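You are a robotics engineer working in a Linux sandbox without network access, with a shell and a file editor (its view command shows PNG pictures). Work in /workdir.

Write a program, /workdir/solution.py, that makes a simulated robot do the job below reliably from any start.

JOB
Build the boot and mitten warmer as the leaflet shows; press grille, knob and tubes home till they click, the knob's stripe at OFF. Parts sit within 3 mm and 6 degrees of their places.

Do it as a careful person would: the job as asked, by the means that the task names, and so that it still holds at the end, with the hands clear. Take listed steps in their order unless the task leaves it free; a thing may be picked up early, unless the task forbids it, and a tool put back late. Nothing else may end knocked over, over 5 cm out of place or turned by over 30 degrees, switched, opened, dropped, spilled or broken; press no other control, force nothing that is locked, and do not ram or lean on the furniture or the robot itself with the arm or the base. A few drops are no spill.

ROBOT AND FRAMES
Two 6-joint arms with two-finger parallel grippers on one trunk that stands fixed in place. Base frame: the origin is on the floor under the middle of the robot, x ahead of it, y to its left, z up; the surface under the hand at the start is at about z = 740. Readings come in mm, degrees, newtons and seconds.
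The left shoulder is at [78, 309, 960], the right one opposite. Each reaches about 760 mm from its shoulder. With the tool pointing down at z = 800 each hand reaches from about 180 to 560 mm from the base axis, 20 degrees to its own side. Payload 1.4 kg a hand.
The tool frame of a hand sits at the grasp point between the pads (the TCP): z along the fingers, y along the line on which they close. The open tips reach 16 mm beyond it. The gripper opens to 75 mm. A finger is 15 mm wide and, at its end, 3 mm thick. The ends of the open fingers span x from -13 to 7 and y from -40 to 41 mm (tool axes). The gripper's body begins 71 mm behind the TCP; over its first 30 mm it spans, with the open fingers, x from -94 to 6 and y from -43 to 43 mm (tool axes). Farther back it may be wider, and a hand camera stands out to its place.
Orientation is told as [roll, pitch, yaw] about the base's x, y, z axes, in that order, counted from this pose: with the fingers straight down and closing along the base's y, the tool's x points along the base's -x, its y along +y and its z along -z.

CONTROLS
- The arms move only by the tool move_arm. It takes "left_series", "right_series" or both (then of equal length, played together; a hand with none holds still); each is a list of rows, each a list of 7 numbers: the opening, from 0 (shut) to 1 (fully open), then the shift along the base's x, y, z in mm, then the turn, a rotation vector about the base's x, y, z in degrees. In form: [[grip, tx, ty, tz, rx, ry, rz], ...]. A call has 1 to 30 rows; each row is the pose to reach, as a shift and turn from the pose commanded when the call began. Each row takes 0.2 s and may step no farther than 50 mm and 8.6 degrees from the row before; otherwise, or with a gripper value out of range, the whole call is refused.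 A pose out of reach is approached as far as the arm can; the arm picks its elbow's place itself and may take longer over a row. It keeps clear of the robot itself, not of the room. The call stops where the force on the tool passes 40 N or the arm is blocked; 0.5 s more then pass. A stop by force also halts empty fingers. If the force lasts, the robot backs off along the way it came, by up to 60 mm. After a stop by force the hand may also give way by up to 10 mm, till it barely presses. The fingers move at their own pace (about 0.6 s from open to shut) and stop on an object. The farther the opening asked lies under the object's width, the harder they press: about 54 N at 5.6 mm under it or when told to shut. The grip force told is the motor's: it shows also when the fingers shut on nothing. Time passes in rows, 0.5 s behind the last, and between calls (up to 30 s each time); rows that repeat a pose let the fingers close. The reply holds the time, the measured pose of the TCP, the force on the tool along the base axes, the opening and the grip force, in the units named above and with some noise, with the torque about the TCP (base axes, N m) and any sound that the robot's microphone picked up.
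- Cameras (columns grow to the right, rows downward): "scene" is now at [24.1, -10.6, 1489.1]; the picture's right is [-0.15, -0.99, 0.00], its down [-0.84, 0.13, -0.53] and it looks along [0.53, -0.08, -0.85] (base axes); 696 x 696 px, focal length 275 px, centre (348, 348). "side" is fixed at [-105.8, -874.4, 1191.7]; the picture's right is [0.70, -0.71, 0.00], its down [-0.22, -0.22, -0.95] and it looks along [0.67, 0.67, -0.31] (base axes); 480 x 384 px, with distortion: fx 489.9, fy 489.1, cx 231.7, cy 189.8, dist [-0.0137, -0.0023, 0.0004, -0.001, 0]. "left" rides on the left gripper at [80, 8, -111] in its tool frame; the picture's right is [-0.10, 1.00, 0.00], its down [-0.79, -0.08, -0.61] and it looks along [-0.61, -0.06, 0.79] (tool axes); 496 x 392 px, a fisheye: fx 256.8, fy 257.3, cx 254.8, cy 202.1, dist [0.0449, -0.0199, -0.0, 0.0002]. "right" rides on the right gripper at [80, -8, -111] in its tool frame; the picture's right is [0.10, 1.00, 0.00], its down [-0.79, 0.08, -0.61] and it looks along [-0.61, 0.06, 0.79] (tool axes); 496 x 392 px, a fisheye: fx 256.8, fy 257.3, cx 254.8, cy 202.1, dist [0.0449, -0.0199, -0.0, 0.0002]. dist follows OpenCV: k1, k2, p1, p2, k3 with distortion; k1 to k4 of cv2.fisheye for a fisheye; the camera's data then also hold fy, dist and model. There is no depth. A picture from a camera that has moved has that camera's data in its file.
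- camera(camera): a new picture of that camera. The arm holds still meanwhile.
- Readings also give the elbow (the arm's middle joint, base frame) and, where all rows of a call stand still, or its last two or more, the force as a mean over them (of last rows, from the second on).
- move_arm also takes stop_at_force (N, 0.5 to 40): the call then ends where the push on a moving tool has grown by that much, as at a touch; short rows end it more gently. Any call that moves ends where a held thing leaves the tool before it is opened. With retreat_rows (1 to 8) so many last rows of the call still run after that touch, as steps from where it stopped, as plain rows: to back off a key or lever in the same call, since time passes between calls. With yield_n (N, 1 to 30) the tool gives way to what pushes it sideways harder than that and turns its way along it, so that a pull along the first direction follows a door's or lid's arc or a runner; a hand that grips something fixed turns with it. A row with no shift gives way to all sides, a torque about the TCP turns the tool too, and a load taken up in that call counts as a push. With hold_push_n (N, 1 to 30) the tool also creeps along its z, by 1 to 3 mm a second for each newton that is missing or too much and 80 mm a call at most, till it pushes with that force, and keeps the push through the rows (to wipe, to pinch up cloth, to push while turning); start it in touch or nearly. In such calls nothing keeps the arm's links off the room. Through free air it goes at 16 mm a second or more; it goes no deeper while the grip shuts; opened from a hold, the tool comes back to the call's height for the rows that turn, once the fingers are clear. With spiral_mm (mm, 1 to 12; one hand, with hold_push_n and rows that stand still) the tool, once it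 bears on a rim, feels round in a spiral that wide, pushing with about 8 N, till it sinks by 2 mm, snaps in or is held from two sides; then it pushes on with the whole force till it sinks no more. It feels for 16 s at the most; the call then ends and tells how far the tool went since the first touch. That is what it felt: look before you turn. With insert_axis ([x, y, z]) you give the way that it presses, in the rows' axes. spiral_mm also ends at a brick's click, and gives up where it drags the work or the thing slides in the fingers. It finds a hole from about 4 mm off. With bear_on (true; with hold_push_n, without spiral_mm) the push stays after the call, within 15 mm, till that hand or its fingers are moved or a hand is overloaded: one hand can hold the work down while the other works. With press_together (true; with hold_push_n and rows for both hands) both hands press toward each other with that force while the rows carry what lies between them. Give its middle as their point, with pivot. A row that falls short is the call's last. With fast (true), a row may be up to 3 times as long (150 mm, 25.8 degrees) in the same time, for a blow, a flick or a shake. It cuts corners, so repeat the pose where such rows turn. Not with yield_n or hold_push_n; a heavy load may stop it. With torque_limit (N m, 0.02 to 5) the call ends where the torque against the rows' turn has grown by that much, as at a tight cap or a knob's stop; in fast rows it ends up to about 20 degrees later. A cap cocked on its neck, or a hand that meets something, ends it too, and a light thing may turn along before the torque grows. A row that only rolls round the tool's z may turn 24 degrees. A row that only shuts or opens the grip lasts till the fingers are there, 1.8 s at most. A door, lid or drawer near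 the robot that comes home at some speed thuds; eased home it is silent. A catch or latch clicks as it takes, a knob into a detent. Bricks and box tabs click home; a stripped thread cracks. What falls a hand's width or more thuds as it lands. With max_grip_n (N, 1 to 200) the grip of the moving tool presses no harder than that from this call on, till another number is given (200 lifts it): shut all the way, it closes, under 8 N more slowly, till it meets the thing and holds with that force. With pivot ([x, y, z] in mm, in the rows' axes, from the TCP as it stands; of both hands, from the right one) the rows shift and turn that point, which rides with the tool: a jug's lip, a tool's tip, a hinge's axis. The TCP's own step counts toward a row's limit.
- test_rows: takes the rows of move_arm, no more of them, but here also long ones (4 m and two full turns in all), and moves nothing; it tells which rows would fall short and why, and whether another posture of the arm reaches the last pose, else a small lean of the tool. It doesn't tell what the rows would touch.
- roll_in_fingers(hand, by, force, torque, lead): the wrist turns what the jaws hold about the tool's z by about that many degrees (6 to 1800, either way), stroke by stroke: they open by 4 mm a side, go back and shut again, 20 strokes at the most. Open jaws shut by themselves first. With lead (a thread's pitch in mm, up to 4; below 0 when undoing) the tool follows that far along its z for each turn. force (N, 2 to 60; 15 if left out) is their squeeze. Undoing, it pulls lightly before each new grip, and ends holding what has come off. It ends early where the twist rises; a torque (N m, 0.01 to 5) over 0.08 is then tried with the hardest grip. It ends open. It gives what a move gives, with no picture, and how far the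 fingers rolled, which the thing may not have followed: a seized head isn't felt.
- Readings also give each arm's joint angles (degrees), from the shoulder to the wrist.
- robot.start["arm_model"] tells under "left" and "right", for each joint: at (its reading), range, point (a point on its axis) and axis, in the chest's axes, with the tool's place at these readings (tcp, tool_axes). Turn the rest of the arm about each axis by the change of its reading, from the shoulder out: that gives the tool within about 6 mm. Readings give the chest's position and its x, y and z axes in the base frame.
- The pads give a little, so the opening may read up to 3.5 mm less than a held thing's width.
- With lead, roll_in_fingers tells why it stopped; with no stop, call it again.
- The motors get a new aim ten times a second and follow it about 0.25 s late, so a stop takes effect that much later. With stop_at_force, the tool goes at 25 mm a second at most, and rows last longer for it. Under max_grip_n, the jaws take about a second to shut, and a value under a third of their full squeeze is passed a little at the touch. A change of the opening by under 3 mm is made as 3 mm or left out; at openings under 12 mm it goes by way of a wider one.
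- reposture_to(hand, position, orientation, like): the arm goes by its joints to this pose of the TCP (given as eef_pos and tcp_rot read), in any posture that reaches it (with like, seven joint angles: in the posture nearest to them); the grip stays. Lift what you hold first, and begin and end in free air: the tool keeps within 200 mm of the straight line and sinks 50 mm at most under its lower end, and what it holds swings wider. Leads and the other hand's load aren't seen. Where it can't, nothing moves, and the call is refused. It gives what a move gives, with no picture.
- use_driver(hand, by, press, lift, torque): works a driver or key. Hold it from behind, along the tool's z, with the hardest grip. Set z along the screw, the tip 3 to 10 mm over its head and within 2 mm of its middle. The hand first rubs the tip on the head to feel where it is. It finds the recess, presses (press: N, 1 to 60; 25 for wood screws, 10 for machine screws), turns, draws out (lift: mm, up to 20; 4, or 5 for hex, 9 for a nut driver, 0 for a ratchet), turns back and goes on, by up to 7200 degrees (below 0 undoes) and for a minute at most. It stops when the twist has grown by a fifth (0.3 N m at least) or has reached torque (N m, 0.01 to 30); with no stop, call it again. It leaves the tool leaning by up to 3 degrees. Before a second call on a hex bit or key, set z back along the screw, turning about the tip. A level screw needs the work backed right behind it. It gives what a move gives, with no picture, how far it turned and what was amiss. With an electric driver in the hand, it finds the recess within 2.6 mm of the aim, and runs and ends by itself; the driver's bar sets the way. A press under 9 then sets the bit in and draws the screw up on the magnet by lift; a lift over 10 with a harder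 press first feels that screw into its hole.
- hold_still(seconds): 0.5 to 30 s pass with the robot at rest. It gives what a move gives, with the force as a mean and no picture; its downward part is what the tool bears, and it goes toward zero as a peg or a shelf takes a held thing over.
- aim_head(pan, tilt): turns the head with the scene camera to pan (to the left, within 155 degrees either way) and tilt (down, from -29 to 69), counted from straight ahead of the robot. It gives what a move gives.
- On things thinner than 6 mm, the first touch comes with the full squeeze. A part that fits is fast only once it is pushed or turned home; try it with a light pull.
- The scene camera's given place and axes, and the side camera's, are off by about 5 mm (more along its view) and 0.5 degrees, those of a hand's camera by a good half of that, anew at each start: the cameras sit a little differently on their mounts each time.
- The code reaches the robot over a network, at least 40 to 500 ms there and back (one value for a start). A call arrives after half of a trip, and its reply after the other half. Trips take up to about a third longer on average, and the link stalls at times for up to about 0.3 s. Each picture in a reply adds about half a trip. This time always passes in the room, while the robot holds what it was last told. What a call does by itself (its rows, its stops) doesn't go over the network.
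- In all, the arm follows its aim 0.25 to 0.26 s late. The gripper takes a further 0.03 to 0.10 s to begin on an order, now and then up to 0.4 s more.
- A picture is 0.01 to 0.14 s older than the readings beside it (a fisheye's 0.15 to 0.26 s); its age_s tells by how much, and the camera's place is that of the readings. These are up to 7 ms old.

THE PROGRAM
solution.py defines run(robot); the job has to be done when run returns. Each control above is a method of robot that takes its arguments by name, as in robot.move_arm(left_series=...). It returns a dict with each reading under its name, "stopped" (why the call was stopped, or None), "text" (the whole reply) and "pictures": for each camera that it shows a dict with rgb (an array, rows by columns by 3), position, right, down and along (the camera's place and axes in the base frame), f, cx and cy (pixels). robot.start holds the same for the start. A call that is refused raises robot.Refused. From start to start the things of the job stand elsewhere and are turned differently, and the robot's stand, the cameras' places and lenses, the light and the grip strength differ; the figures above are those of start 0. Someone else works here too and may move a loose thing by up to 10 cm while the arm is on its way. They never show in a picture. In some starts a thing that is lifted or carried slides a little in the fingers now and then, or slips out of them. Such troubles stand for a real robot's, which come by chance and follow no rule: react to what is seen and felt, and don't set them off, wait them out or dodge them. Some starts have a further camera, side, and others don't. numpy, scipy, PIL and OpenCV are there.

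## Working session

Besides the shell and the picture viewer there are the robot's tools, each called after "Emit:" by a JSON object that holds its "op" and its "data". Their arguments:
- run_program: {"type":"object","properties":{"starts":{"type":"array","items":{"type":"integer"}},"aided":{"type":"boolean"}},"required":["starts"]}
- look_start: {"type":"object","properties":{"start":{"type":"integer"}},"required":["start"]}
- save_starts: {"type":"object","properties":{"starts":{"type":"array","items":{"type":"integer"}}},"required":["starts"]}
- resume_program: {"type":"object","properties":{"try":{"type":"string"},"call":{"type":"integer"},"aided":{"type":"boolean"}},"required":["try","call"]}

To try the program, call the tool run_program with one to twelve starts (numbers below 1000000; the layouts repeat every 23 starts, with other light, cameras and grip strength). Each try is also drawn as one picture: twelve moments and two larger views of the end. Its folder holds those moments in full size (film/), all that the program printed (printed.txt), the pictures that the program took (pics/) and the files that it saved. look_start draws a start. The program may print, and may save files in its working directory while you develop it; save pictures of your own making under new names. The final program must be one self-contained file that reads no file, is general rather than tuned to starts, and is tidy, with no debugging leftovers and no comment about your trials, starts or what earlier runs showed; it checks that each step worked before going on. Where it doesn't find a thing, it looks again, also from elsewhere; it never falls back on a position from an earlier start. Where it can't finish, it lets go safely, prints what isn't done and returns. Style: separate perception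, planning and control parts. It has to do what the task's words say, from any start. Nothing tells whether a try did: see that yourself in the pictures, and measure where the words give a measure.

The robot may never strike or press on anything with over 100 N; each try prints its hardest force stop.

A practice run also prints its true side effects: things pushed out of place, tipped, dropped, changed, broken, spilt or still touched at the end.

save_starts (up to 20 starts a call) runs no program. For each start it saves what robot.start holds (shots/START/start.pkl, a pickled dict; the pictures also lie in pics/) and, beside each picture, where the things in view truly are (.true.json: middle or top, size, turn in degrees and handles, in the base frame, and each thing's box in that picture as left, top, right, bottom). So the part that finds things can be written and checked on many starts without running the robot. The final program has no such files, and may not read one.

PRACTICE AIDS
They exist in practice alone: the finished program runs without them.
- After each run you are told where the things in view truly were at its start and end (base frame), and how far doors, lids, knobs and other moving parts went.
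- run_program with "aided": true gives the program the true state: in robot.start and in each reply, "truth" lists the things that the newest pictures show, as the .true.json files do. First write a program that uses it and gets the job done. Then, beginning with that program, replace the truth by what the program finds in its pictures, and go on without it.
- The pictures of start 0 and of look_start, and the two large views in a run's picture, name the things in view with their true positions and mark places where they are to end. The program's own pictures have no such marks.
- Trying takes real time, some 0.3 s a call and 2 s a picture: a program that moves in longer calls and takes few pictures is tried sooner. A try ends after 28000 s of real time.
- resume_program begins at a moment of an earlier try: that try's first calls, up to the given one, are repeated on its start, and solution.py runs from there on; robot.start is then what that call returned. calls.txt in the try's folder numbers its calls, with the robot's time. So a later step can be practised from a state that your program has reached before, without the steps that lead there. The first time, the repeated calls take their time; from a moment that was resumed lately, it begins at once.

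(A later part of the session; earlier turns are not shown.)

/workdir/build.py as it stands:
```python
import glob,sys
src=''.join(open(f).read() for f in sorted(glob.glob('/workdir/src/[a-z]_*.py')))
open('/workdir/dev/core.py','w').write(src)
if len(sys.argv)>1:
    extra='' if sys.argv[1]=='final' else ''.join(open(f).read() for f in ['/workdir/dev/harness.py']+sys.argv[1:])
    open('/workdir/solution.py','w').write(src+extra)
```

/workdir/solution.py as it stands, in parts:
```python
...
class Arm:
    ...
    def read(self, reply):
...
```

```bash
cd /workdir; cat src/c_kit.py src/d_calibration.py
```

```text
# ======================================================================================
# Model of the kit
# ======================================================================================

TABLE_HEIGHT = 740.0
TABLE = Solid(shift(700, 0, TABLE_HEIGHT - 100), (900, 1200, 100))
WORK_AREA = np.array([[180.0, -760.0], [1000.0, 760.0]])      # where things are looked for


class Shape:
    """A body made of convex pieces, each given by points whose hull it is."""

    def __init__(self, colour, hulls, seeds):
        self.colour, self.hulls = colour, hulls
        self.seeds = np.stack(grid([-seeds, 0, seeds], [-seeds, 0, seeds], 0), -1)

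    def outwards(self, points, directions, eye):
        return unit(np.cross(points - eye, directions))

    def core(self, pose, outline):
        """Points that are seen well within the outline."""
        return (outline[::2] + origin(pose)) / 2

    def contours(self, pose, eye):
        """Like the outline, with any edges that show within it."""
        return self.outline(pose, eye)

    def outline(self, pose, eye, count=120):
        """Points on the outline as an eye sees it, and its direction there, anticlockwise."""
        along = unit(origin(pose) - eye)
        across = unit(np.cross(along, [0.01, 1, 0.02]))
        axes = np.array([across, np.cross(across, along), along]).T

        def flatten(points):
            local = (points - eye) @ axes
            return local[:, :2] / np.maximum(local[:, 2:], 1)

        loops = []
        for hull in self.hulls:
            points = apply(pose, hull)
            order = cv2.convexHull(np.float32(1000 * flatten(points)), returnPoints=False)[:, 0]
            loops.append(points[np.r_[order, order[0]]])
        flats = [flatten(loop) for loop in loops]
        lengths = [np.r_[0, np.cumsum(np.linalg.norm(np.diff(f, axis=0), axis=1))] for f in flats]
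        step = max(length[-1] for length in lengths) / count
        points, directions = [], []
        for loop, length in zip(loops, lengths):
            at = np.interp(np.arange(step / 2, length[-1], step), length, np.arange(len(loop)))
            k = at.astype(int)
            way = loop[k + 1] - loop[k]
            spots = loop[k] + (at - k)[:, None] * way
            outside = np.ones(len(k), bool)
            for other, flat in zip(loops, flats):
                if other is not loop:
                    normals = unit(np.diff(flat, axis=0)[:, ::-1] * [1, -1])
                    beyond = ((flatten(spots)[:, None] - flat[:-1]) * normals).sum(-1).max(1)
                    outside &= beyond > step / 4
            points.append(spots[outside])
            directions.append(unit(way[outside]))
        return np.concatenate(points), np.concatenate(directions)


class Block(Shape):
    """A box that stands on the table, with its origin in the middle of its top."""

    def __init__(self, colour, size, clutter=0.0):
        self.half, self.clutter = np.array(size) / 2, clutter
        self.top = TABLE_HEIGHT + size[2]
        super().__init__(colour, [Solid(shift(0, 0, -self.half[2]), self.half).corners()], 20)

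    def solids(self, pose):
        """The box, and a bar for the pegs or other clutter along its top."""
        box = Solid(pose @ shift(0, 0, -self.half[2]), self.half)
        bar = Solid(pose, (self.half[0] - 22, 13, self.clutter))
        return [box, bar] if self.clutter else [box]

    def stances(self):
        return shift(0, 0, self.top) @ turn(2, np.arange(0, 180, 5) * DEG)

    def on_table(self, pose):
        return shift(*origin(pose)[:2], self.top) @ turn(2, heading_of(pose))


class Plate(Block):
    """A block that is known by the outline of its lid and of the holes (x, y, radius) in it."""

    def __init__(self, colour, size, lid, holes):
        super().__init__(colour, size)
        self.lid = lid
        corners = np.array([(1, -1, 0), (1, 1, 0), (-1, 1, 0), (-1, -1, 0)]) * self.half
        points, directions = [], []
        for a, b in zip(corners, np.roll(corners, -1, 0)):
            points.append(np.linspace(a, b, int(np.linalg.norm(b - a) / 5))[1:-1])
            directions.append(np.tile(unit(b - a), (len(points[-1]), 1)))
        self.outer_count = sum(map(len, points))
        for x, y, radius in holes:
            points.append([x, y, 0] + radius * spokes(40))
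            directions.append(np.cross(spokes(40), UP))
        self.points, self.directions = np.concatenate(points), np.concatenate(directions)

    def outline(self, pose, eye, count=120):
        every = 1 if count > 100 else 4
        return apply(pose, self.points[::every]), self.directions[::every] @ pose[:3, :3].T

    def contours(self, pose, eye):
        """Where the lid's side shows, its lower edge counts; the upper one only if well apart."""
        way = apply(inverse(pose), [eye]) - self.points
        ahead = (way * np.cross(self.directions, UP)).sum(1)
        lower = (ahead > 0) & (np.arange(len(way)) < self.outer_count)
        upper = ~lower | (self.lid * ahead > 0.05 * (way ** 2).sum(1))
        points = np.r_[self.points[upper], self.points[lower] - self.lid * UP]
        directions = np.r_[self.directions[upper], self.directions[lower]]
        return apply(pose, points), directions @ pose[:3, :3].T

    def outwards(self, points, directions, eye):
        return np.cross(directions, UP)

    def core(self, pose, outline):
        return apply(pose, np.c_[np.arange(-140, 141, 20), np.full(15, 5), np.zeros(15)])

    def stances(self):
        return shift(0, 0, self.top) @ turn(2, np.arange(0, 360, 5) * DEG)


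class Tent(Shape):
    """A folded card that stands on the table, with its origin in the middle of its front."""

    def __init__(self, colour, width, height, lean):
        self.half, self.lean = np.array([0, width / 2, height / 2]), lean
        super().__init__(colour, [Solid(np.eye(4), self.half).corners()], 40)

    def solids(self, pose):
        return [Solid(pose @ shift(45, 0, 0), self.half + [52, 8, 8])]

    def stances(self):
        return (turn(2, np.arange(-45, 46, 3) * DEG)
                @ shift(0, 0, TABLE_HEIGHT + self.half[2] * np.cos(self.lean)) @ turn(1, self.lean))


def turned_points(profile):
    """Points on rings about the z axis, one ring for each (radius, height)."""
    return np.concatenate([r * spokes(48) + z * UP for r, z in profile])


class Kind(Shape):
    """A turned part, its origin halfway up its axis.

    Each profile lists (radius, height) of a convex piece; `holds` are the heights at which
    the pads may take it, and `width` is its diameter there.
    """

    def __init__(self, name, colour, profiles, width, holds):
        self.name, self.width = name, width
        self.length = max(z for profile in profiles for _, z in profile)
        self.radius = max(r for profile in profiles for r, _ in profile)
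        self.slender = self.length > 2 * self.radius
        self.holds = np.array(holds) - self.length / 2
        self.profiles = [np.array(profile, float) - [0, self.length / 2] for profile in profiles]
        super().__init__(colour, [turned_points(profile) for profile in self.profiles], 5)

    def solids(self, pose):
        return [Solid(pose @ shift(0, 0, (p[0, 1] + p[-1, 1]) / 2),
                      (p[:, 0].max(), (p[-1, 1] - p[0, 1]) / 2)) for p in self.profiles]

    def balls(self):
        """Centres and radii of balls that fill the part."""
        balls = []
        for profile in self.profiles:
            radius, low, high = profile[:, 0].max(), profile[0, 1], profile[-1, 1]
            r = min(radius, (high - low) / 2, 8)
            for z, a in zip(*grid(np.linspace(low + r, high - r, int((high - low) / 16) + 1),
                                  np.arange(8) * np.pi / 4)):
                balls.append(((radius - r) * np.cos(a), (radius - r) * np.sin(a), z, r))
        return np.array(balls)[:, :3], np.array(balls)[:, 3]

    def standing(self):
        return shift(0, 0, TABLE_HEIGHT + self.length / 2)

    def lying(self, headings):
        return shift(0, 0, TABLE_HEIGHT + self.radius) @ turn(2, headings) @ turn(1, np.pi / 2)

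    def stances(self):
        """How the part is laid out at first, over the origin."""
        return self.standing()[None]

    def fallen_stances(self):
        return self.lying(np.arange(0, 360 if self.slender else 0, 10) * DEG)


class Tube(Kind):
    """Its ends look alike but for a small chamfer at the foot, and only the foot clicks."""

    BORE = 13.0
    SQUARE_END = ((15.7, 0), (15.7, 24))
    FOOT = ((14.2, 0), (15.7, 3.3), (15.7, 24))

    def __init__(self, name, colour, length, holds):
        super().__init__(name, colour, [[(15.8, 0), (15.8, length)]], 31.5, holds)

    def stances(self):
        return shift(0, 0, 2) @ self.lying(np.arange(0, 180, 7.5) * DEG)

    def fallen_stances(self):
        return self.standing()[None]

    def contours(self, pose, eye):
        """The outline, the near mouth, and what shows of the far mouth through it."""
        points, directions = self.outline(pose, eye)
        eye = apply(inverse(pose), [eye])[0]
        if abs(eye[2]) < self.length / 2 + 0.25 * np.hypot(eye[0], eye[1]):
            return points, directions
        sense = np.sign(eye[2])
        near, far = (self.BORE * spokes(60) + end * self.length / 2 * UP for end in (sense, -sense))
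        through = far + (eye - far) * self.length / (abs(eye[2]) + self.length / 2)
        shown = np.hypot(through[:, 0], through[:, 1]) < self.BORE - 1.5
        round_it = sense * np.cross(spokes(60), UP) @ pose[:3, :3].T
        return (np.concatenate([points, apply(pose, near), apply(pose, far[shown])]),
                np.concatenate([directions, round_it, round_it[shown]]))


SPIGOT = [(11, 0), (12, 2), (12, 18)]
IMPELLER = Kind("impeller", "yellow", [[(21.8, 0), (21.8, 3), (18, 8)], [(6.8, 6), (6.8, 26)]],
                13, [20, 23])
GRILLE = Kind("grille", "teal", [[(22.5, 0), (24, 2), (24, 7)], [(27.7, 6.5), (27.7, 21)]],
              55, [13, 16, 18.5])
KNOB = Kind("knob", "red", [[(15.6, 0), (15.6, 17), (13.6, 19)]], 31, [11, 14, 16.5])
CARTRIDGE = Kind("cartridge", "dark", [[(11.6, 0), (12.85, 2), (12.85, 40)]], 25, [31, 34, 37])
SHORT_TUBE = Tube("short tube", "grey", 90, [45, 57, 69, 80])
LONG_TUBE = Tube("long tube", "dark", 135, [68, 84, 99, 113, 125])
MITTEN = Kind("mitten nozzle", "blue",
              [SPIGOT, [(17.2, 17.5), (17.4, 34), (14.2, 62), (12.5, 70), (9.4, 75), (4.5, 78)]],
              34, [28, 36, 44, 53])
BOOT = Kind("boot nozzle", "orange",
            [SPIGOT, [(16, 17.5), (19.7, 22), (22.3, 28), (22.9, 44), (21.1, 56), (17.2, 64),
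                      (10.5, 67), (2, 68.6)]], 45, [34, 40, 46, 53])
TUBES, NOZZLES = (SHORT_TUBE, LONG_TUBE), (MITTEN, BOOT)

WELL, SHAFT = (-95.0, -34.0), (105.0, -34.0)
CARTRIDGE_HOLES = [(-20.0, -34.0), (36.0, -34.0)]
MIDDLE_SOCKETS = [(-37.0, 38.0), (37.0, 38.0)]
OUTER_SOCKETS = [(-111.0, 38.0), (111.0, 38.0)]
BASE = Plate("white", (298, 147.8, 55), 20,
             [(*WELL, 24.4)] + [(*hole, 13.05) for hole in CARTRIDGE_HOLES]
             + [(*hole, 15.9) for hole in MIDDLE_SOCKETS + OUTER_SOCKETS])
TUBE_BOARD = Block("pine", (250, 70, 12), clutter=14)
NOZZLE_RACK = Block("pine", (250, 70, 18))
LEAFLET = Tent("white", 420, 301, 30.5 * DEG)


@dataclass(eq=False)
class Seat:
    """The place of one part; heights count from the base's top."""
    kind: Kind
    spot: tuple
    bottom: float           # of the part when it is home
    depth: float            # how far it sinks from where it first can touch
    clicks: bool = False
    on: "Seat" = None       # the seat of the part that carries it
    recess: float = 0.0     # how far the fingertips may follow the part into the base

    def pose(self):
        """In the base's frame; the knob's stripe, its x axis, points to OFF."""
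        return shift(*self.spot, self.bottom + self.kind.length / 2) @ turn(2, np.pi / 2)


def leaflet_steps():
    """The seats in the leaflet's order; those within one list may be filled in any order."""
    short = [Seat(SHORT_TUBE, spot, -20, 20, True) for spot in MIDDLE_SOCKETS]
    long = [Seat(LONG_TUBE, spot, -20, 20, True) for spot in OUTER_SOCKETS]
    return [[Seat(IMPELLER, WELL, -20, 20, recess=14)],
            [Seat(GRILLE, WELL, -6, 6, True)],
            [Seat(KNOB, SHAFT, 1, 11, True)],
            [Seat(CARTRIDGE, spot, -20, 20) for spot in CARTRIDGE_HOLES],
            short, [Seat(MITTEN, tube.spot, 53, 17, on=tube) for tube in short],
            long, [Seat(BOOT, tube.spot, 98, 17, on=tube) for tube in long]]


@dataclass(eq=False)
class Thing:
    """One thing in the room; its pose is None while nobody knows where it is."""
    shape: Shape
    pose: np.ndarray = None
    doubt: np.ndarray = None        # the covariance of its pose, once measured from close by
    last_place: np.ndarray = None   # where it was before it was lost
    seat: Seat = None
    held: bool = False
    clicked: bool = False
    foot_odds: float = 0.0          # log odds that a tube's foot is where its pose has it

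    def solids(self):
        return self.shape.solids(self.pose)

    def rest_at(self, pose, seat=None):
        self.pose, self.seat, self.doubt, self.held, self.clicked = pose, seat, None, False, False

    def weigh_ends(self, evidence):
        """Adds to the odds for a tube's foot, and turns its pose round if they go against it."""
        self.foot_odds += evidence
        if self.foot_odds < 0:
            self.pose, self.foot_odds = self.pose @ turn(0, np.pi), -self.foot_odds

    def lose(self):
        if self.pose is not None:
            self.last_place = origin(self.pose)
        self.rest_at(None)


class World:
    """What is believed about the things on the table."""

    def __init__(self, steps):
        self.base = Thing(BASE)
        self.parts = [Thing(seat.kind) for step in steps for seat in step]
        self.fixtures = [Thing(LEAFLET), Thing(NOZZLE_RACK), Thing(TUBE_BOARD)]
        self.table_edge = None          # corners of the table top, anticlockwise

    def inset(self, points):
        """How far some points lie within the table's edge."""
        inset = np.full(points.shape[:-1], np.inf)
        if self.table_edge is not None:
            for a, b in zip(self.table_edge, np.roll(self.table_edge, -1, 0)):
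                inset = np.minimum(inset, (points[..., :2] - a) @ unit([a[1] - b[1], b[0] - a[0]]))
        return inset

    def spots(self, area, step, inset=0.0):
        """A grid over an area (two corners) of the table, at height 0."""
        spots = np.stack(grid(*(np.arange(a, b + 1, step) for a, b in area.T), 0), -1)
        return spots[self.inset(spots) > inset]

    def raised(self, spots):
        """The same spots, set on top of the base or the boards where these lie."""
        spots = spots.copy()
        for thing in self.known(self.parts):
            if isinstance(thing.shape, Block):
                local = np.abs(apply(inverse(thing.pose), spots))
                spots[(local < thing.shape.half)[:, :2].all(1), 2] = thing.shape.top - TABLE_HEIGHT
        return spots

    def resting(self, tube, pose):
        """How a tube that lies near a pose must rest on table and boards, with a covariance."""
        way, along = unit(pose[:3, 2] * [1, 1, 0]), np.linspace(0, tube.length / 2, 16)[1:, None]
        rests = []
        for middle in origin(pose) * [1, 1, 0] + np.r_[[0 * UP], 8 * spokes(6)]:
            back, front = (self.raised(middle + sense * along * way)[:, 2:] for sense in (-1, 1))
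            slopes = (front.T - back) / (along + along.T)
            heights = back + slopes * along
            rests.append((heights.max(), slopes.flat[heights.argmax()]))
        (height, slope), (height_spread, slope_spread) = np.mean(rests, 0), np.std(rests, 0)
        pose = aligned(pose, way + slope * UP)
        pose[2, 3] = TABLE_HEIGHT + tube.radius + height
        pitch_spread = 0.01 + 1.5 * slope_spread + 0.15 * abs(slope)
        pitching = pitch_spread * np.r_[0, 0, 0, np.cross(way, UP)]
        doubt = variances((8, 8, 0.6 + 1.5 * height_spread), (0, 0, 4))
        return pose, doubt + np.outer(pitching, pitching)

    def over_base(self, points):
        return (np.abs(apply(inverse(self.base.pose), points)) < BASE.half)[:, :2].all(1)

    def known(self, without=()):
        return [thing for thing in [self.base] + self.fixtures + self.parts
                if thing.pose is not None and thing not in without]

    def loose(self, kind=None):
        return [part for part in self.parts
                if part.seat is None and not part.held and kind in (None, part.shape)]

    def part_in(self, seat):
        return next((part for part in self.parts if seat and part.seat is seat), None)

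    def riders(self, carrier):
        return [part for part in self.parts if part.seat and part.seat.on is carrier.seat]

    def solids(self, without=()):
        solids = [solid for thing in self.known(without) for solid in thing.solids()]
        bare_shaft = not any(part.seat for part in self.parts if part.shape is KNOB)
        if self.base.pose is not None and bare_shaft:
            solids.append(Solid(self.base.pose @ shift(*SHAFT, 6), (3, 6)))
        return solids

    def place_base(self, pose):
        """Moves the base, and with it all that is built in."""
        for part in self.parts:
            if part.seat:
                part.pose = pose @ inverse(self.base.pose) @ part.pose
        self.base.pose = pose

    def at_off(self, knob):
        return abs(wrap(heading_of(knob.pose) - heading_of(self.goal(knob.seat)))) < 3 * DEG

    def is_home(self, part):
        """Whether a part in its seat has clicked if it should, and points to OFF if it should."""
        return ((part.clicked or not part.seat.clicks)
                and (part.shape is not KNOB or self.at_off(part)))

    def goal(self, seat):
        """The pose that a part is to have in a seat."""
        carrier = self.part_in(seat.on)
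        if carrier is None:
            return self.base.pose @ seat.pose()
        return carrier.pose @ inverse(seat.on.pose()) @ seat.pose()


# ======================================================================================
# Calibration: where arms, cameras and base truly are
# ======================================================================================

def spread(mm, degrees):
    return np.sqrt(np.diag(variances(mm, degrees)))


class Calibration:
    """A Kalman filter for the errors of both arms and of the cameras, and for the base's pose.

    The world is the frame in which the table is level and the base stood where the head
    camera first saw it.  Methods that take a state `x` also take a stack of states.
    """

    ARM_ERRORS = {
        "mount": spread(9, 1.3),
        "offset": np.full(6, 2.0) * DEG,
        "sag": np.array([0, 0.05, 0.08, 0.15, 0.15, 0.15]) * DEG,         # per N m
        "play": np.array([0.1, 0.02, 0.02, 0.05, 0.05, 0.05]) * DEG,
        "tool": spread(1.5, 0.3),
        "camera": spread(2.5, 0.35),
        "wander": spread(0.5, 0.12),               # what is left over, and changes with posture
    }
    USUAL_SAG = np.array([0, 0.04, 0.1, 0.2, 0.2, 0]) * DEG
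    USUAL_PLAY = np.array([-0.13, 0, 0, 0, 0, 0]) * DEG

    def __init__(self):
        blocks = {(side, name): size for side in MIRROR for name, size in self.ARM_ERRORS.items()}
        blocks.update(scene=spread(6, 0.6), base=spread(0, 0))
        self.at = {key: slice(6 * k, 6 * k + 6) for k, key in enumerate(blocks)}
        self.x = np.zeros(6 * len(blocks))
        self.P = np.diag(np.concatenate(list(blocks.values())) ** 2)
        self.first_base = np.eye(4)
        self.last_posture = {side: np.zeros(6) for side in MIRROR}

    def error(self, key, x=None):
        return (self.x if x is None else x)[..., self.at[key]]

    def base(self, x=None):
        return displaced(self.first_base, self.error("base", x))

    def joint_errors(self, side, q, play, x=None):
        return (self.error((side, "offset"), x)
                + (self.error((side, "sag"), x) + self.USUAL_SAG) * gravity_torques(side, q)
                + (self.error((side, "play"), x) + self.USUAL_PLAY) * play)

    def ends(self, side, x=None):
        """The corrections that come before and after the arm's nominal chain."""
        centre = shift(shoulder(side))
        return (centre @ twist(self.error((side, "mount"), x)) @ inverse(centre),
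                twist(self.error((side, "tool"), x) + self.error((side, "wander"), x)))

    def tool(self, side, q, play=0, x=None):
        """The true pose of the tool for joint readings."""
        before, after = self.ends(side, x)
        return before @ forward(side, q + self.joint_errors(side, q, play, x)) @ after

    def true_joints(self, side, T):
        before, after = self.ends(side)
        return solve_joints(side, inverse(before) @ T @ inverse(after))

    def joints(self, side, T, play=0):
        """The joint readings at which the tool truly has a pose."""
        q = self.true_joints(side, T)
        return q - self.joint_errors(side, q, play)

    def link_balls(self, side, q):
        centres, radii = link_balls(side, q + self.joint_errors(side, q, 0))
        return apply(self.ends(side)[0], centres), radii

    def hand_camera(self, side, q, play, x=None):
        mount = nominal_camera(side) @ twist(self.error((side, "camera"), x))
        return self.tool(side, q, play, x) @ mount

    def scene_camera(self, told, x=None):
        return told @ twist(self.error("scene", x))

    def doubt_base(self, mm, degrees):
        """Allows for the base having slid on the table."""
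        self.P[self.at["base"], self.at["base"]] += variances((mm, mm, 0), (0, 0, degrees))

    def move_base(self, pose):
        """Takes the base to have been put down near a new pose."""
        self.first_base = pose
        self.x[self.at["base"]] = 0
        self.P[self.at["base"], :] = self.P[:, self.at["base"]] = 0

    def note_posture(self, side, q):
        """Forgets as much of the arm's wandering error as it has moved since the last picture."""
        kept = np.exp(-np.abs(q - self.last_posture[side]).max() / (20 * DEG))
        self.last_posture[side] = q
        at = self.at[side, "wander"]
        self.x[at] *= kept
        self.P[at, :] *= kept
        self.P[:, at] *= kept
        self.P[at, at] += (1 - kept ** 2) * np.diag(self.ARM_ERRORS["wander"] ** 2)

    def linearise(self, appears, x):
        """A predicted pose at state x, and how it changes with the state."""
        poses = appears(np.vstack([x, x + 1e-4 * np.eye(len(x))]))
        return poses[0], difference(poses[0], poses[1:]).T / 1e-4

    def uncertainty(self, appears):
        H = self.linearise(appears, self.x)[1]
        return H @ self.P @ H.T

    def surprise(self, appears, seen, covariance):
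        """By how many standard deviations a seen pose differs from what was expected."""
        expected, H = self.linearise(appears, self.x)
        miss = difference(expected, seen)
        return np.sqrt(miss @ np.linalg.solve(H @ self.P @ H.T + covariance, miss))

    def observe(self, appears, seen, covariance):
        """Takes in a seen pose, which the function `appears` predicts from the state."""
        x = self.x
        for _ in range(3):
            expected, H = self.linearise(appears, x)
            gain = self.P @ H.T @ np.linalg.inv(H @ self.P @ H.T + covariance)
            x = self.x + gain @ (difference(expected, seen) + H @ (x - self.x))
        kept = np.eye(len(x)) - gain @ H
        self.x, self.P = x, kept @ self.P @ kept.T + gain @ covariance @ gain.T
```

```bash
cd /workdir; cat src/f_perception.py
```

```text
# ======================================================================================
# Perception: keeping the world model up to date
# ======================================================================================

BRIGHT_INSIDE = np.ones(3)


def area_around(point, reach):
    return np.array([point[:2] - reach, point[:2] + reach]).clip(*WORK_AREA)


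def shows_top(view, pose):
    """Whether a view is steep enough for reading the stripe on the knob."""
    return unit(view.eye - origin(pose)) @ pose[:3, 2] > 0.5


def read_stripe(view, pose):
    """The knob's pose turned so that its x axis runs along the stripe; None if none is seen."""
    def paleness(frames, x, y):
        points = apply(frames, np.stack(grid(x, y, KNOB.length / 2 + 0.5), -1))
        pixels = view.pixels(points)
        free = 1 - view.sample(view.hidden, pixels)
        return view.sample(view.rgb, pixels)[..., 1:].mean(-1) * free

    guesses = pose @ turn(2, np.arange(0, 360, 3) * DEG)
    profile = paleness(guesses, np.arange(5.0, 12.5), [-0.7, 0.7]).mean(1)
    usual = np.median(profile)
    if profile.max() < 1.25 * usual + 10:
        return None
    pose = guesses[profile.argmax()]
    along, across = np.arange(4.0, 12.1), np.arange(-3.6, 3.7, 0.3)
    noise = 0.5 * view.pixel_size(origin(pose))
    for _ in range(2):
        pale = paleness(pose, along, across).reshape(len(along), -1) - usual
        pale = (pale - 0.3 * pale.max(1, keepdims=True)).clip(0) + 1e-6
        weights = np.r_[np.minimum(2 * pale.max(1) / pale.max(), 1) / noise, 1 / 0.8]
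        middles = np.r_[pale @ across / pale.sum(1), 0]
        pose = pose @ turn(2, np.arctan(np.polyfit(np.r_[along, 0], middles, 1, w=weights)[0]))
    return pose


def by_its_band(view, pose):
    """The pose of a fallen cartridge, turned so that its green band is on its upper half."""
    axis, heights = pose[:3, 2], np.arange(-14, 15)
    facing = unit(np.cross(np.cross(axis, view.eye - origin(pose)), axis))
    points = origin(pose) + CARTRIDGE.radius * facing + np.outer(heights, axis)
    red, green, _ = view.sample(view.rgb, view.pixels(points)).T
    return pose if heights[(green - red).argmax()] >= 0 else pose @ turn(0, np.pi)


def leeway(shape, pose):
    """The covariance of a thing's pose as found from afar, given the ways in which it can lie."""
    if shape is LEAFLET:
        return variances((15, 15, 1), (0, 1, 4))
    if isinstance(shape, Block):
        return carried_over(variances((20, 6, 0.7), (0, 0, 4)), pose, origin(pose))
    if np.abs(pose[2, 2]) > 0.9:
        return variances((6, 6, 1.5), (0.3, 0.3, 0))
    spin, slide = np.r_[0, 0, 0, pose[:3, 2]], np.r_[pose[:3, 2], 0, 0, 0] * 18 * (shape in TUBES)
    kept = np.eye(6) - np.outer(spin, spin)
    return kept @ variances((6, 6, 4), (5, 5, 6)) @ kept + np.outer(slide, slide)


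class Perception:
    GOOD_MATCH = 0.4

    def __init__(self, robot, arms, world, calibration):
        self.robot, self.arms, self.world, self.calibration = robot, arms, world, calibration
        self.table_colours = {name: [] for name in ("scene", *MIRROR)}
        self.finger_looks = dict.fromkeys(MIRROR, 0)
        self.decoys = []            # shapes and poses that proved to be something else

    # ---- taking pictures ----

    def look(self, name):
        """A new view from a camera, calibrated on the base where that shows in it."""
        if name in MIRROR:
            self.arms[name].settle()
        picture = self.robot.camera(camera=name)["pictures"][name]
        if name == "scene":
            told = shift(picture["position"])
            axes = np.array([picture["right"], picture["down"], picture["along"]]).T
            told[:3, :3] = Rotation.from_matrix(axes).as_matrix()
            camera = partial(self.calibration.scene_camera, told)
        else:
            arm = self.arms[name]
            self.calibration.note_posture(name, arm.q)
            camera = partial(self.calibration.hand_camera, name, arm.q, arm.play)
        view = View(picture, camera())
        if name in MIRROR and self.finger_looks[name] < 3:
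            self.calibrate_on_fingers(view, camera, self.arms[name])
        self.hide_arms(view, name)
        colours = self.table_colours[name]
        seen = view.table_colour(self.world.solids())
        if seen is not None:
            colours.append(seen)
        view.balance(np.median(colours, 0) if colours else TABLE_RGB)
        view.shows_base = self.calibrate_on_base(view, camera, name)
        if view.shows_base and name in MIRROR:
            view.mark_rims(*BASE.contours(self.world.base.pose, view.eye))
        return view

    def hide_arms(self, view, name):
        for side, arm in self.arms.items():
            if side == name:
                Fingers(arm.width).hide(view, arm.tool())
            else:
                centres, radii = self.calibration.link_balls(side, arm.q)
                view.hide_balls(centres, radii + 15)
                centres, radii = hand_balls(side, arm.width)
                view.hide_balls(apply(arm.tool(), centres), radii + 12)

    def calibrate_on_fingers(self, view, camera, arm):
        def appears(x):
            tool = self.calibration.tool(arm.side, arm.q, arm.play, x)
            return view.pose @ inverse(camera(x)) @ tool

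        fit = fit_pose([view], Fingers(arm.width), arm.tool(), variances(5, 0.6),
                       reaches=(9, 6, 4, 2, 2), contrast=-BRIGHT_INSIDE)
        if fit.support > 0.6:
            self.calibration.observe(appears, fit.pose, fit.covariance + variances(0.3, 0.2))
            self.finger_looks[arm.side] += 1
            view.pose = camera()

    def calibrate_on_base(self, view, camera, name):
        """Corrects the calibration by how the base appears; tells whether it was seen."""
        def appears(x):
            return view.pose @ inverse(camera(x)) @ self.calibration.base(x)

        def fit_base():
            start = self.world.base.pose
            doubt = self.calibration.uncertainty(appears)
            rough = np.trace(doubt[3:, 3:]) > (1.5 * DEG) ** 2 and name in MIRROR
            if rough:
                start = self.turned_to_fit(view, start, origin(self.arms[name].tool()))
            return fit_pose([view], BASE, start, 9 * doubt + variances(3, 0.5),
                            self.world.solids([self.world.base]), (7, 5, 3, 2, 2), BRIGHT_INSIDE)

        fit, mere_check = None, name == "scene" and self.world.base.pose is not None
        if self.world.base.pose is not None:
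            points = BASE.outline(self.world.base.pose, view.eye)[0]
            shown = view.sees(points, self.world.solids([self.world.base])).mean()
            steepness = unit(view.eye - origin(self.world.base.pose))[2]
            if shown < 0.2 or steepness < 0.2:
                return False
            fit = fit_base()
        if fit is None or fit.support < 0.5:
            if not self.find_base(view):
                return False
            fit = fit_base()
            if fit.support < 0.5:
                return False
        covariance = fit.covariance + (variances(2, 0.4) if mere_check else variances(0.1, 0.03))
        if self.calibration.surprise(appears, fit.pose, covariance) > 7:
            self.calibration.doubt_base(10, 2)
        self.calibration.observe(appears, fit.pose, covariance)
        self.world.place_base(self.calibration.base())
        view.pose = camera()
        return True

    @staticmethod
    def turned_to_fit(view, pose, pivot):
        """The base's pose, turned about the hand until its outline lies on the white plate."""
        light = cv2.GaussianBlur(view.rgb.min(2), (0, 0), 2)
        for span, step in ((7.5, 1.5), (1.5, 0.5)):
            angles = np.arange(-span, span + 0.1, step) * DEG
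            turns = twist(np.stack(grid(0, 0, 0, angles, angles, angles), -1))
            poses = shift(pivot) @ turns @ shift(-pivot) @ pose
            outwards = 3 * np.cross(BASE.directions, UP)
            inner, outer = (view.pixels(apply(poses, (BASE.points + way)[::3]))
                            for way in (-outwards, outwards))
            free = (1 - view.sample(view.hidden, inner)) * (1 - view.sample(view.hidden, outer))
            steps = np.clip(view.sample(light, inner) - view.sample(light, outer), -40, 40)
            pose = poses[(steps * free).sum(1).argmax()]
        return pose

    def find_base(self, view):
        last = self.world.base.pose
        area = WORK_AREA if last is None else area_around(origin(last), 130)
        stances = BASE.stances()
        if last is not None:
            stances = stances[np.abs(wrap(heading_of(stances) - heading_of(last))) < 60 * DEG]
        score, pose = search(view, BASE, stances, self.world.spots(area, 8), view.hidden, 8)
        if score < self.GOOD_MATCH:
            return False
        fit = fit_pose([view], BASE, pose, variances((10, 10, 0), (0, 0, 5)),
                       reaches=(8, 5, 3, 2, 2), contrast=BRIGHT_INSIDE)
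        if fit.support < 0.45:
            return False
        self.calibration.move_base(BASE.on_table(fit.pose))
        if last is not None:
            self.calibration.doubt_base(15, 3)
        self.world.place_base(self.calibration.base())
        return True

    # ---- loose things ----

    def find_table(self, view):
        x, y = np.meshgrid(*(np.arange(a, b, 5) for a, b in WORK_AREA.T))
        spots = np.stack([x, y, np.full(x.shape, TABLE_HEIGHT)], -1)
        wood = view.sample(view.likeness("table") * (1 - view.hidden), view.pixels(spots))
        wood = cv2.morphologyEx(np.uint8(wood > 0.6), cv2.MORPH_OPEN, np.ones((7, 7)))
        _, labels, stats, _ = cv2.connectedComponentsWithStats(wood)
        large = 1 + np.flatnonzero(stats[1:, cv2.CC_STAT_AREA] > 1000)
        points = np.float32(spots[np.isin(labels, large)][:, :2])
        if len(points):
            self.world.table_edge = cv2.approxPolyDP(cv2.convexHull(points), 6, True)[:, 0]

    def claimed(self, view, thing, on_base=False):
        """An image that marks what is hidden or is known to show something else.

        For a thing on the base, the top of that is left free but for its holes.
        """
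        base, blocked = self.world.base, np.zeros_like(view.hidden)
        if on_base:
            view.cover(blocked, apply(base.pose, filled(BASE.hulls[0])), 1)
            view.cover(blocked, apply(base.pose, BASE.points), -1)
            for hole in BASE.points[BASE.outer_count:].reshape(-1, 40, 3):
                view.cover(blocked, apply(base.pose, hole), 1)
        others = [(other.shape, other.pose)
                  for other in self.world.known([thing, base] if on_base else [thing])
                  if isinstance(thing.shape, Block) or other.shape not in (TUBE_BOARD, NOZZLE_RACK)]
        decoys = [decoy for decoy in self.decoys if decoy[0] is thing.shape and thing.pose is None]
        for shape, pose in others + decoys:
            for hull in shape.hulls:
                view.cover(blocked, apply(pose, hull if len(hull) > 8 else filled(hull)), 1)
        return np.maximum(blocked, view.hidden)

    def is_there(self, view, thing):
        """Whether a thing still is where it is believed to be; None if the view cannot tell."""
        shifts = np.stack(grid(np.arange(-8, 9, 2.0), np.arange(-8, 9, 2.0), 0), -1)
        if view.sees(origin(thing.pose)[None] + thing.shape.seeds).mean() < 0.5:
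            return None
        on_base = isinstance(thing.shape, Kind) and self.world.over_base([origin(thing.pose)])[0]
        blocked = self.claimed(view, thing, on_base)
        scores, shown = match(view, thing.shape, thing.pose, shifts, blocked, 1)
        if shown[len(shown) // 2] < 0.6:
            return True if scores.max() > self.GOOD_MATCH else None
        return bool(scores.max() > 0.25)

    def best_match(self, view, thing, area, fallen):
        """The best score and pose for a thing in an area; fallen, it may also be on the base."""
        shape = thing.shape
        step = 8 if not isinstance(shape, Kind) else 4 if shape in TUBES else 2.5
        spots = self.world.spots(area, step, 8)
        if isinstance(shape, Kind):
            spots = spots[within_reach(spots)]
        if view.fisheye is not None:
            spots = spots[np.linalg.norm(spots + TABLE_HEIGHT * UP - view.eye, axis=1) < 480]
        blocked = self.claimed(view, thing)
        searches = [(shape.stances(), spots, blocked, 0.0)]
        if fallen and isinstance(shape, Kind):
            spots = self.world.raised(spots)
            searches.append((shape.fallen_stances(), spots, blocked, 0.03))
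            spots, blocked = spots[self.world.over_base(spots)], self.claimed(view, thing, True)
            handicap = 0.3 if shape.colour == "grey" else 0.1
            searches += [(shape.stances(), spots, blocked, handicap),
                         (shape.fallen_stances(), spots, blocked, handicap + 0.03)]
        best = (0.0, None)
        for stances, spots, blocked, handicap in searches:
            if len(stances) and len(spots):
                score, pose = search(view, shape, stances, spots, blocked, step)
                best = (score - handicap, pose) if score - handicap > best[0] else best
        return best

    def find(self, view, thing, area, fallen=False):
        """Searches an area for a thing, also for it fallen over; tells whether it was found."""
        shape = thing.shape
        score, pose = self.best_match(view, thing, area, fallen)
        if score < (0.25 if isinstance(shape, Block) else self.GOOD_MATCH):
            return False
        doubt, solids = leeway(shape, pose), self.world.solids([thing])
        if isinstance(shape, Block):
            pose = fit_widely([view], shape, pose, doubt, solids).pose
        elif view.fisheye is None:
            level = np.diag([1, 1, 0.3, 0.3, 0.3, 1] if isinstance(shape, Kind) else np.ones(6))
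            pose = fit_pose([view], shape, pose, level @ doubt @ level, solids, (3, 2, 2)).pose
        turned = read_stripe(view, pose) if shape is KNOB else None
        thing.rest_at(pose if turned is None else turned)
        thing.foot_odds = 0.0
        return True

    def movables(self, view):
        """The things that are not built in; those that are easier to tell come first.

        The fixtures are left to the head's camera, which shows them whole.
        """
        order = (LEAFLET, IMPELLER, KNOB, MITTEN, BOOT, GRILLE, SHORT_TUBE, LONG_TUBE, CARTRIDGE,
                 NOZZLE_RACK, TUBE_BOARD)
        things = self.world.loose() + (self.world.fixtures if view.fisheye is None else [])
        return sorted(things, key=lambda thing: order.index(thing.shape))

    def follow_moves(self, view):
        """Checks the loose things that a view shows, and searches it for those that have moved."""
        def shows_well(thing):
            way = view.eye - origin(thing.pose)
            return view.fisheye is None or np.linalg.norm(way) < min(380, 2.2 * way[2])

        moved = {thing: thing.pose for thing in self.movables(view) if thing.pose is not None
                 and shows_well(thing) and self.is_there(view, thing) is False}
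        for thing in moved:
            thing.pose = None
        for thing, believed in moved.items():
            if not self.find(view, thing, area_around(origin(believed), 130), True):
                thing.pose = believed

    def take_stock(self, view, fallen=False):
        """Brings the loose things up to date with a view, and searches it for lost ones."""
        self.follow_moves(view)
        for thing in self.movables(view):
            if thing.pose is None:
                nearby = thing.last_place is not None and self.find(
                    view, thing, area_around(thing.last_place, 150), True)
                if not nearby:
                    self.find(view, thing, WORK_AREA, fallen)
        if view.fisheye is None:
            self.tell_boards_apart()

    def tell_boards_apart(self):
        """The two boards look alike from afar; the tubes' one is the one nearer to them."""
        boards = [thing for thing in self.world.fixtures if thing.shape is not LEAFLET]
        tubes = [origin(part.pose) for part in self.world.loose()
                 if part.shape in TUBES and part.pose is not None]
        if len(tubes) == 4 and all(board.pose is not None for board in boards):
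            boards.sort(key=lambda board: np.linalg.norm(origin(board.pose) - np.mean(tubes, 0)))
            for board, shape in zip(boards, (TUBE_BOARD, NOZZLE_RACK)):
                board.pose, board.shape = shape.on_table(board.pose), shape

    def measure(self, view, thing):
        """Measures a loose thing from close by; tells whether it is there, None if hidden."""
        solids, wide = self.world.solids([thing]), leeway(thing.shape, thing.pose)
        if view.trace(thing.shape, thing.pose, solids)[3] < 0.3:
            return None
        lying = abs(thing.pose[2, 2]) < 0.5
        if thing.doubt is None:
            fit = fit_widely([view], thing.shape, thing.pose, wide, solids)
        else:
            fit = fit_near_or_far(view, thing.shape, thing.pose, thing.doubt, wide, solids)
        end_on = abs(unit(view.eye - origin(fit.pose)) @ fit.pose[:3, 2]) > 0.7
        if lying and thing.shape in NOZZLES and not end_on:
            end_for_end = fit.pose @ shift(0, 0, 2 * thing.shape.holds.mean()) @ turn(0, np.pi)
            fit = max(fit, fit_widely([view], thing.shape, end_for_end, wide, solids),
                      key=lambda option: option.support)
        if fit.support < 0.45:
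            return False
        if isinstance(thing.shape, Block):
            thing.pose = thing.shape.on_table(fit.pose)
            return True
        if lying and thing.shape in TUBES:
            expected, doubt = self.world.resting(thing.shape, fit.pose)
            rested = fit_pose([view], thing.shape, fit.pose, doubt, solids, (3, 2, 2),
                              expected=expected)
            fit = rested if rested.support > fit.support - 0.1 else fit
        pose = spun_like(fit.pose, thing.pose)
        if lying and thing.shape is CARTRIDGE:
            pose = by_its_band(view, pose)
        if thing.shape is KNOB and shows_top(view, pose):
            pose = read_stripe(view, pose)
            if pose is None:
                return False
        thing.pose = pose
        thing.doubt = 4 * fit.covariance + variances(1.5 * view.pixel_size(origin(pose)), 0.4)
        return True

    def study(self, view, part):
        """Measures a part, searching the view if it has moved, and then the things next to it."""
        self.take_stock(view)
        if not self.measure(view, part):
            believed, gone = part.pose, self.is_there(view, part) is False
            part.lose()
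            if not (self.find(view, part, area_around(part.last_place, 130), True)
                    and self.measure(view, part)):
                if gone:
                    self.decoys.append((part.shape, believed))
                part.pose = None if gone else believed
                return False
        for thing in self.world.loose() + self.world.fixtures:
            if thing is not part and thing.pose is not None and thing.shape is not LEAFLET:
                if min(solid.distance(origin(part.pose)) for solid in thing.solids()) < 110:
                    self.measure(view, thing)
        return True

    # ---- parts in the hand and on the base ----

    def measure_held(self, view, part, tool, grasps):
        """The tool's pose in the frame of the part that it holds, found near one of some
        earlier ones; None if the part is not seen."""
        def fit_near(pose):
            near, far = (carried_over(variances((mm, 0.6, mm), (0.7, degrees, 0.7)),
                                      tool @ shift(PINCH), origin(pose))
                         for mm, degrees in ((1.3, 1.5), (6, 7)))
            return fit_near_or_far(view, part.shape, pose, near, far), pose

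        fit, pose = max(map(fit_near, tool @ inverse(np.array(grasps))), key=lambda f: f[0].support)
        if fit.support < 0.45:
            return None
        pose = spun_like(fit.pose, pose)
        turned = read_stripe(view, pose) if part.shape is KNOB and shows_top(view, pose) else None
        if turned is not None and turned[:3, 0] @ pose[:3, 0] > 0.9:
            pose = turned
        return inverse(pose) @ tool

    def measure_seated(self, view, part):
        """Measures a built-in part; tells whether it is in its seat, None if the view cannot."""
        goal = spun_like(self.world.goal(part.seat), part.pose)
        solids = self.world.solids([part])
        lean = 2.5 if part.shape in TUBES and not part.clicked else 0.5
        prior = carried_over(variances((0.6, 0.6, 0.3 if part.clicked else 1.0), (lean, lean, 0)),
                             goal @ shift(0, 0, -part.shape.length / 2), origin(goal))
        fit = fit_pose([view], part.shape, goal, prior, solids, (5, 3, 2, 2))
        if fit.visible < 0.2:
            return None
        _, pixels, normals, _ = view.trace(part.shape, fit.pose, solids)
        colour = view.likeness(SHADES.get(part.shape.colour, part.shape.colour))
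        if (fit.support < 0.4 or view.sample(colour, pixels - 3 * normals).mean() < 0.5
                or difference(goal, fit.pose)[2] > 3.5):
            return False
        if part.shape in TUBES:
            part.pose = spun_like(fit.pose, part.pose)
        if part.shape is KNOB:
            top = apply(goal, 11 * spokes(16) + KNOB.length / 2 * UP)
            in_view = shows_top(view, goal) and view.sees(top, solids).all()
            turned = read_stripe(view, fit.pose) if in_view else None
            if turned is None:
                return None
            part.pose = spun_like(goal, turned)
        return True

    def find_stuck(self, view, part, seat):
        """Looks for a part that has stuck on its way into a seat; tells whether it is there."""
        pose = shift(0, 0, seat.depth / 2) @ self.world.goal(seat)
        fit = fit_widely([view], part.shape, pose, variances((1.5, 1.5, seat.depth / 2), (3, 3, 0)),
                         self.world.solids([part]))
        part.rest_at(spun_like(fit.pose, pose))
        return fit.support > 0.6
```

```bash
cd /workdir; cat src/h_control.py; awk 'length>100' solution.py | wc -l; grep -n -i -E "debug|trial|start [0-9]|run [0-9]|open\(|pickle|TODO" solution.py
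```

```text
# ======================================================================================
# Control of one arm
# ======================================================================================

class Blocked(Exception):
    """An arm could not make a move."""


class Arm:
    """Moves one hand.  Poses are true ones, except for `command`, which is as the motors see it."""

    ROWS_A_CALL = 30
    DITHER = np.array([1, 1, -1, 1, 1, 1]) * 0.5 * DEG      # shakes the joints free of friction

    def __init__(self, robot, side, calibration):
        self.robot, self.side, self.calibration = robot, side, calibration
        self.q, self.play, self.bias = None, np.zeros(6), np.zeros(6)
        self.width, self.overstretched = None, False
        self.sounds = []            # of latches, each with the posture in which it was heard
        self.read(robot.start)
        self.command = self.q.copy()
        self.opening = self.width

    def read(self, reply):
        pose = shift(reply[self.side + "_eef_pos"])
        pose[:3, :3] = Rotation.from_euler("xyz", reply[self.side + "_tcp_rot"], True).as_matrix()
        q = solve_joints(self.side, pose @ POINTING_DOWN)
        if self.q is not None:
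            self.play = np.clip(self.play + (q - self.q) / (0.15 * DEG), -1, 1)
        self.q, self.width = q, reply[self.side + "_width"]
        self.overstretched = reply[self.side + "_joint angles"][3] < 20
        self.sounds += [(sound, q) for sound in re.findall("snap|pop", reply.get("heard") or "")]

    def listen(self):
        """The sounds since the last time, each with the place of the hand."""
        sounds, self.sounds = self.sounds, []
        return [(sound, origin(self.calibration.tool(self.side, q))) for sound, q in sounds]

    def tool(self):
        return self.calibration.tool(self.side, self.q - FLEX * (self.command - self.q), self.play)

    def joints_for(self, pose):
        return self.calibration.joints(self.side, pose, self.play)

    def send(self, postures, opening=None):
        """Commands some postures, one a row."""
        postures = np.clip(drawn_in(np.array(postures), JOINT_LOW[2]), JOINT_LOW, JOINT_HIGH)
        self.opening = self.opening if opening is None else opening
        rows, last = [], self.command
        for q in postures:
            step = difference(forward(self.side, last), forward(self.side, q))
            far, turned = np.linalg.norm(step.reshape(2, 3), axis=1)
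            count = int(max(far / 46, turned / (8 * DEG))) + 1
            rows += list(np.linspace(last, q, count + 1)[1:])
            last = q
        for k in range(0, len(rows), self.ROWS_A_CALL):
            q = np.array(rows[k:k + self.ROWS_A_CALL])
            steps = difference(forward(self.side, self.command), forward(self.side, q))
            grip = np.full(len(q), np.clip(self.opening / FULL_OPENING, 0, 1))
            series = np.c_[grip, steps[:, :3], steps[:, 3:] / DEG].tolist()
            reply = self.robot.move_arm(**{self.side + "_series": series})
            self.command = q[-1]
            self.read(reply)
            if reply["stopped"] or "out of reach" in reply["text"] or self.overstretched:
                self.resync()
                raise Blocked(reply["stopped"] or "a pose is out of reach")

    def resync(self):
        """Makes the robot's commanded pose, which a stop leaves unknown, the present one.

        An elbow that is straight, or has snapped through, is bent and raised on that occasion.
        """
        self.command = self.q
        if self.overstretched:
            self.command = drawn_in(self.q, 75 * DEG) + np.array([0, -14, 0, 14, 0, 0]) * DEG
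        self.bias = np.zeros(6)
        pose = forward(self.side, self.command)
        turns = Rotation.from_matrix((pose @ inverse(POINTING_DOWN))[:3, :3]).as_euler("xyz", True)
        with suppress(self.robot.Refused):
            self.read(self.robot.reposture_to(hand=self.side, position=origin(pose).tolist(),
                                              orientation=turns.tolist(),
                                              like=np.insert(self.command / DEG, 2, 0).tolist()))

    def settle(self):
        """Waits until the arm is at rest even in a picture, which lags behind the readings."""
        self.read(self.robot.hold_still(seconds=0.5))

    def set_opening(self, opening):
        self.send([self.command], opening)

    def follow(self, postures, gaps, opening=None):
        """Goes along a planned way, the slower the nearer it comes to things."""
        tools = forward(self.side, postures)
        steps = difference(tools[:-1], tools[1:])
        far = np.linalg.norm(steps[:, :3], axis=1)
        turned = np.linalg.norm(steps[:, 3:], axis=1)
        pace = np.clip(0.9 * np.minimum(gaps[:-1], gaps[1:]), 12, 44)
        time = np.r_[0, np.cumsum(np.maximum(far / pace, turned / (pace / 44 * 7.8 * DEG)) + 1e-6)]
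        moments = np.linspace(0, time[-1], int(time[-1]) + 2)[1:]
        self.bias = np.zeros(6)
        self.send(np.stack([np.interp(moments, time, joint) for joint in postures.T], -1), opening)
        if np.abs(difference(tools[-1], forward(self.side, self.q))[:3]).max() > 25:
            self.resync()
            raise Blocked("the arm fell short of its way")

    def pushing(self, force, point):
        """By how much the command must lead the joints for a point of the tool to exert a force."""
        point = apply(self.tool(), [point])[0]
        return joint_torques(self.side, self.q, force, point) * (1 + FLEX) / STIFFNESS

    def steer(self, stages, point=PINCH, dither=1.0, circling=0.0):
        """Goes straight through stages: a pose, a downward force at a point, a number of rows.

        With `circling`, a level force of that size goes round and round meanwhile.
        """
        pose, postures = self.tool(), []
        lead = self.command - self.joints_for(pose)
        for next_pose, force, rows in stages:
            shares = np.arange(1, rows + 1) / rows
            next_lead = self.pushing(-force * UP, point) + self.bias
            postures += list(self.joints_for(between(pose, next_pose, shares))
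                             + lead + shares[:, None] * (next_lead - lead))
            pose, lead = next_pose, next_lead
        row = np.arange(len(postures))
        fading = np.clip(row[::-1] / 3, 0, 1)[:, None]
        sideways = np.array([self.pushing(np.eye(3)[k], point) for k in (0, 1)])
        round_about = np.c_[np.cos(row * np.pi / 3), np.sin(row * np.pi / 3)] @ sideways
        shaking = (-1.0) ** row[:, None] * self.DITHER
        self.send(postures + fading * (dither * shaking + circling * round_about))

    def hover(self, pose, rows=3):
        """Goes to a pose in free air, and learns by how much the joints fall short there."""
        self.steer([(pose, 0, rows), (pose, 0, 5)])
        self.bias = self.bias + 0.6 * np.clip(self.joints_for(pose) - self.q, -DEG, DEG)

    def relax(self):
        """Takes all force off whatever the hand holds or touches."""
        self.steer([(self.tool(), 0, 5)], dither=0.6)

    def rise(self, by, along=None):
        """Goes up as far as the joints allow, by default along the pads."""
        tool = self.tool()
        heights = np.linspace(by, 0, 11)
        poses = shift(heights[:, None] * (rising(tool) if along is None else along)) @ tool
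        margins = joint_margin(self.joints_for(poses))
        k = np.argmax(margins >= min(margins[-1], 0))
        self.steer([(poses[k], 0, int(heights[k] / 8) + 1)], dither=0)


class Insertion:
    """Feels a held part into its seat.  Offsets are those of its foot from the seat's mouth."""

    HOVER = 7.0
    TOUCH = 3.0                     # N
    RUBS = (1.1, 1.6, 2.2)
    PRESSES = (21.0, 27.0)

    def __init__(self, arm, grasp, goal, seat):
        to_foot = shift(0, 0, -seat.kind.length / 2)
        self.arm, self.goal, self.depth = arm, goal, seat.depth
        self.at_mouth = shift(0, 0, seat.depth) @ goal @ grasp
        self.foot = origin(inverse(grasp) @ to_foot)
        self.mouth = apply(self.at_mouth, [self.foot])[0]
        self.tolerance = min(0.45 * seat.depth, 8)

    def tool_at(self, aside, height):
        return shift(*aside[:2], height) @ self.at_mouth

    def offset(self):
        return apply(self.arm.tool(), [self.foot])[0] - self.mouth

    def steer(self, aside, stages, **options):
        stages = [(self.tool_at(aside, height), force, rows) for height, force, rows in stages]
        self.arm.steer(stages, self.foot, **options)
        return self.offset()[2]

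    def is_in(self, by=None):
        offset = self.offset()
        return -offset[2] > (by or self.depth - self.tolerance) and np.linalg.norm(offset[:2]) < 14

    def seek(self, aside):
        """Sets the part down and rubs it round until it drops in; tells whether it did."""
        self.arm.hover(self.tool_at(aside, self.HOVER))
        rim = 0.0
        height = self.steer(aside, [(-1, 0, 6), (-1, self.TOUCH, 5)])
        for force in (*self.RUBS, None):
            if height < rim - 2.5:
                height = rim = self.sink(-self.depth, 1.3 * self.TOUCH)
            if self.is_in() or force is None or np.linalg.norm(self.offset()[:2] - aside[:2]) > 7:
                break
            rim = height if abs(height - rim) > 2.5 else rim
            height = self.steer(aside, [(rim - 1, self.TOUCH, 14)], dither=0, circling=force)
        return self.is_in()

    def mount(self, aside):
        """Lowers a nozzle into its tube; tells whether it has entered.

        A small sideways push unlatches a tube, so the nozzle is neither rubbed round nor
        pushed to the bottom, but is left to sink the rest of the way by its weight.
        """
        self.arm.hover(self.tool_at(aside, self.HOVER))
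        self.steer(aside, [(-4.5, 0, 6), (-4.5, 0, 5)])
        self.sink(4.5 - self.depth, 0)
        return self.is_in(5.5)

    def sink(self, floor, force):
        """Lowers the part from where it has got to."""
        aside = self.offset()
        rows = int(np.clip((aside[2] - floor) / 2, 1, 8))
        return self.steer(aside, [(floor, 0, rows), (floor, force, 7)])

    def withdraw(self):
        here = self.offset()
        self.steer(here, [(here[2], 0, 3), (max(here[2], 0) + SEAT_RISE, 0, 4)], dither=0.5)

    def press(self):
        """Presses and eases off, and again harder if the part has not snapped in."""
        here = self.offset()
        for force in self.PRESSES:
            stages = [(here[2], force, 7), (here[2], force, 3), (here[2], 0, 8)]
            try:
                self.steer(here, stages, dither=0.6)
            except Blocked:
                self.steer(here, [(here[2], 0, 5)], dither=0.6)
            if self.arm.sounds and self.arm.sounds[-1][0] == "snap":
                break

    def resists_pull(self):
        here = self.offset()
        lifted = self.steer(here, [(here[2], -4, 3), (here[2], -4, 5)]) - here[2]
        self.steer(here, [(here[2], 0, 4), (here[2], self.TOUCH, 3), (here[2], 0, 3)])
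        return lifted < 2.5
0
```

```bash
cd /workdir; python build.py final; cp solution.py dev/solution_052.py; python -c "import ast;ast.parse(open('solution.py').read())"; tail -8 solution.py
```

```text
def run(robot):
    builder = Builder(robot)
    builder.build()
    builder.finish()
    undone = builder.undone()
    print(f"Not done: {', '.join(undone)}." if undone else "The warmer is built.")
```

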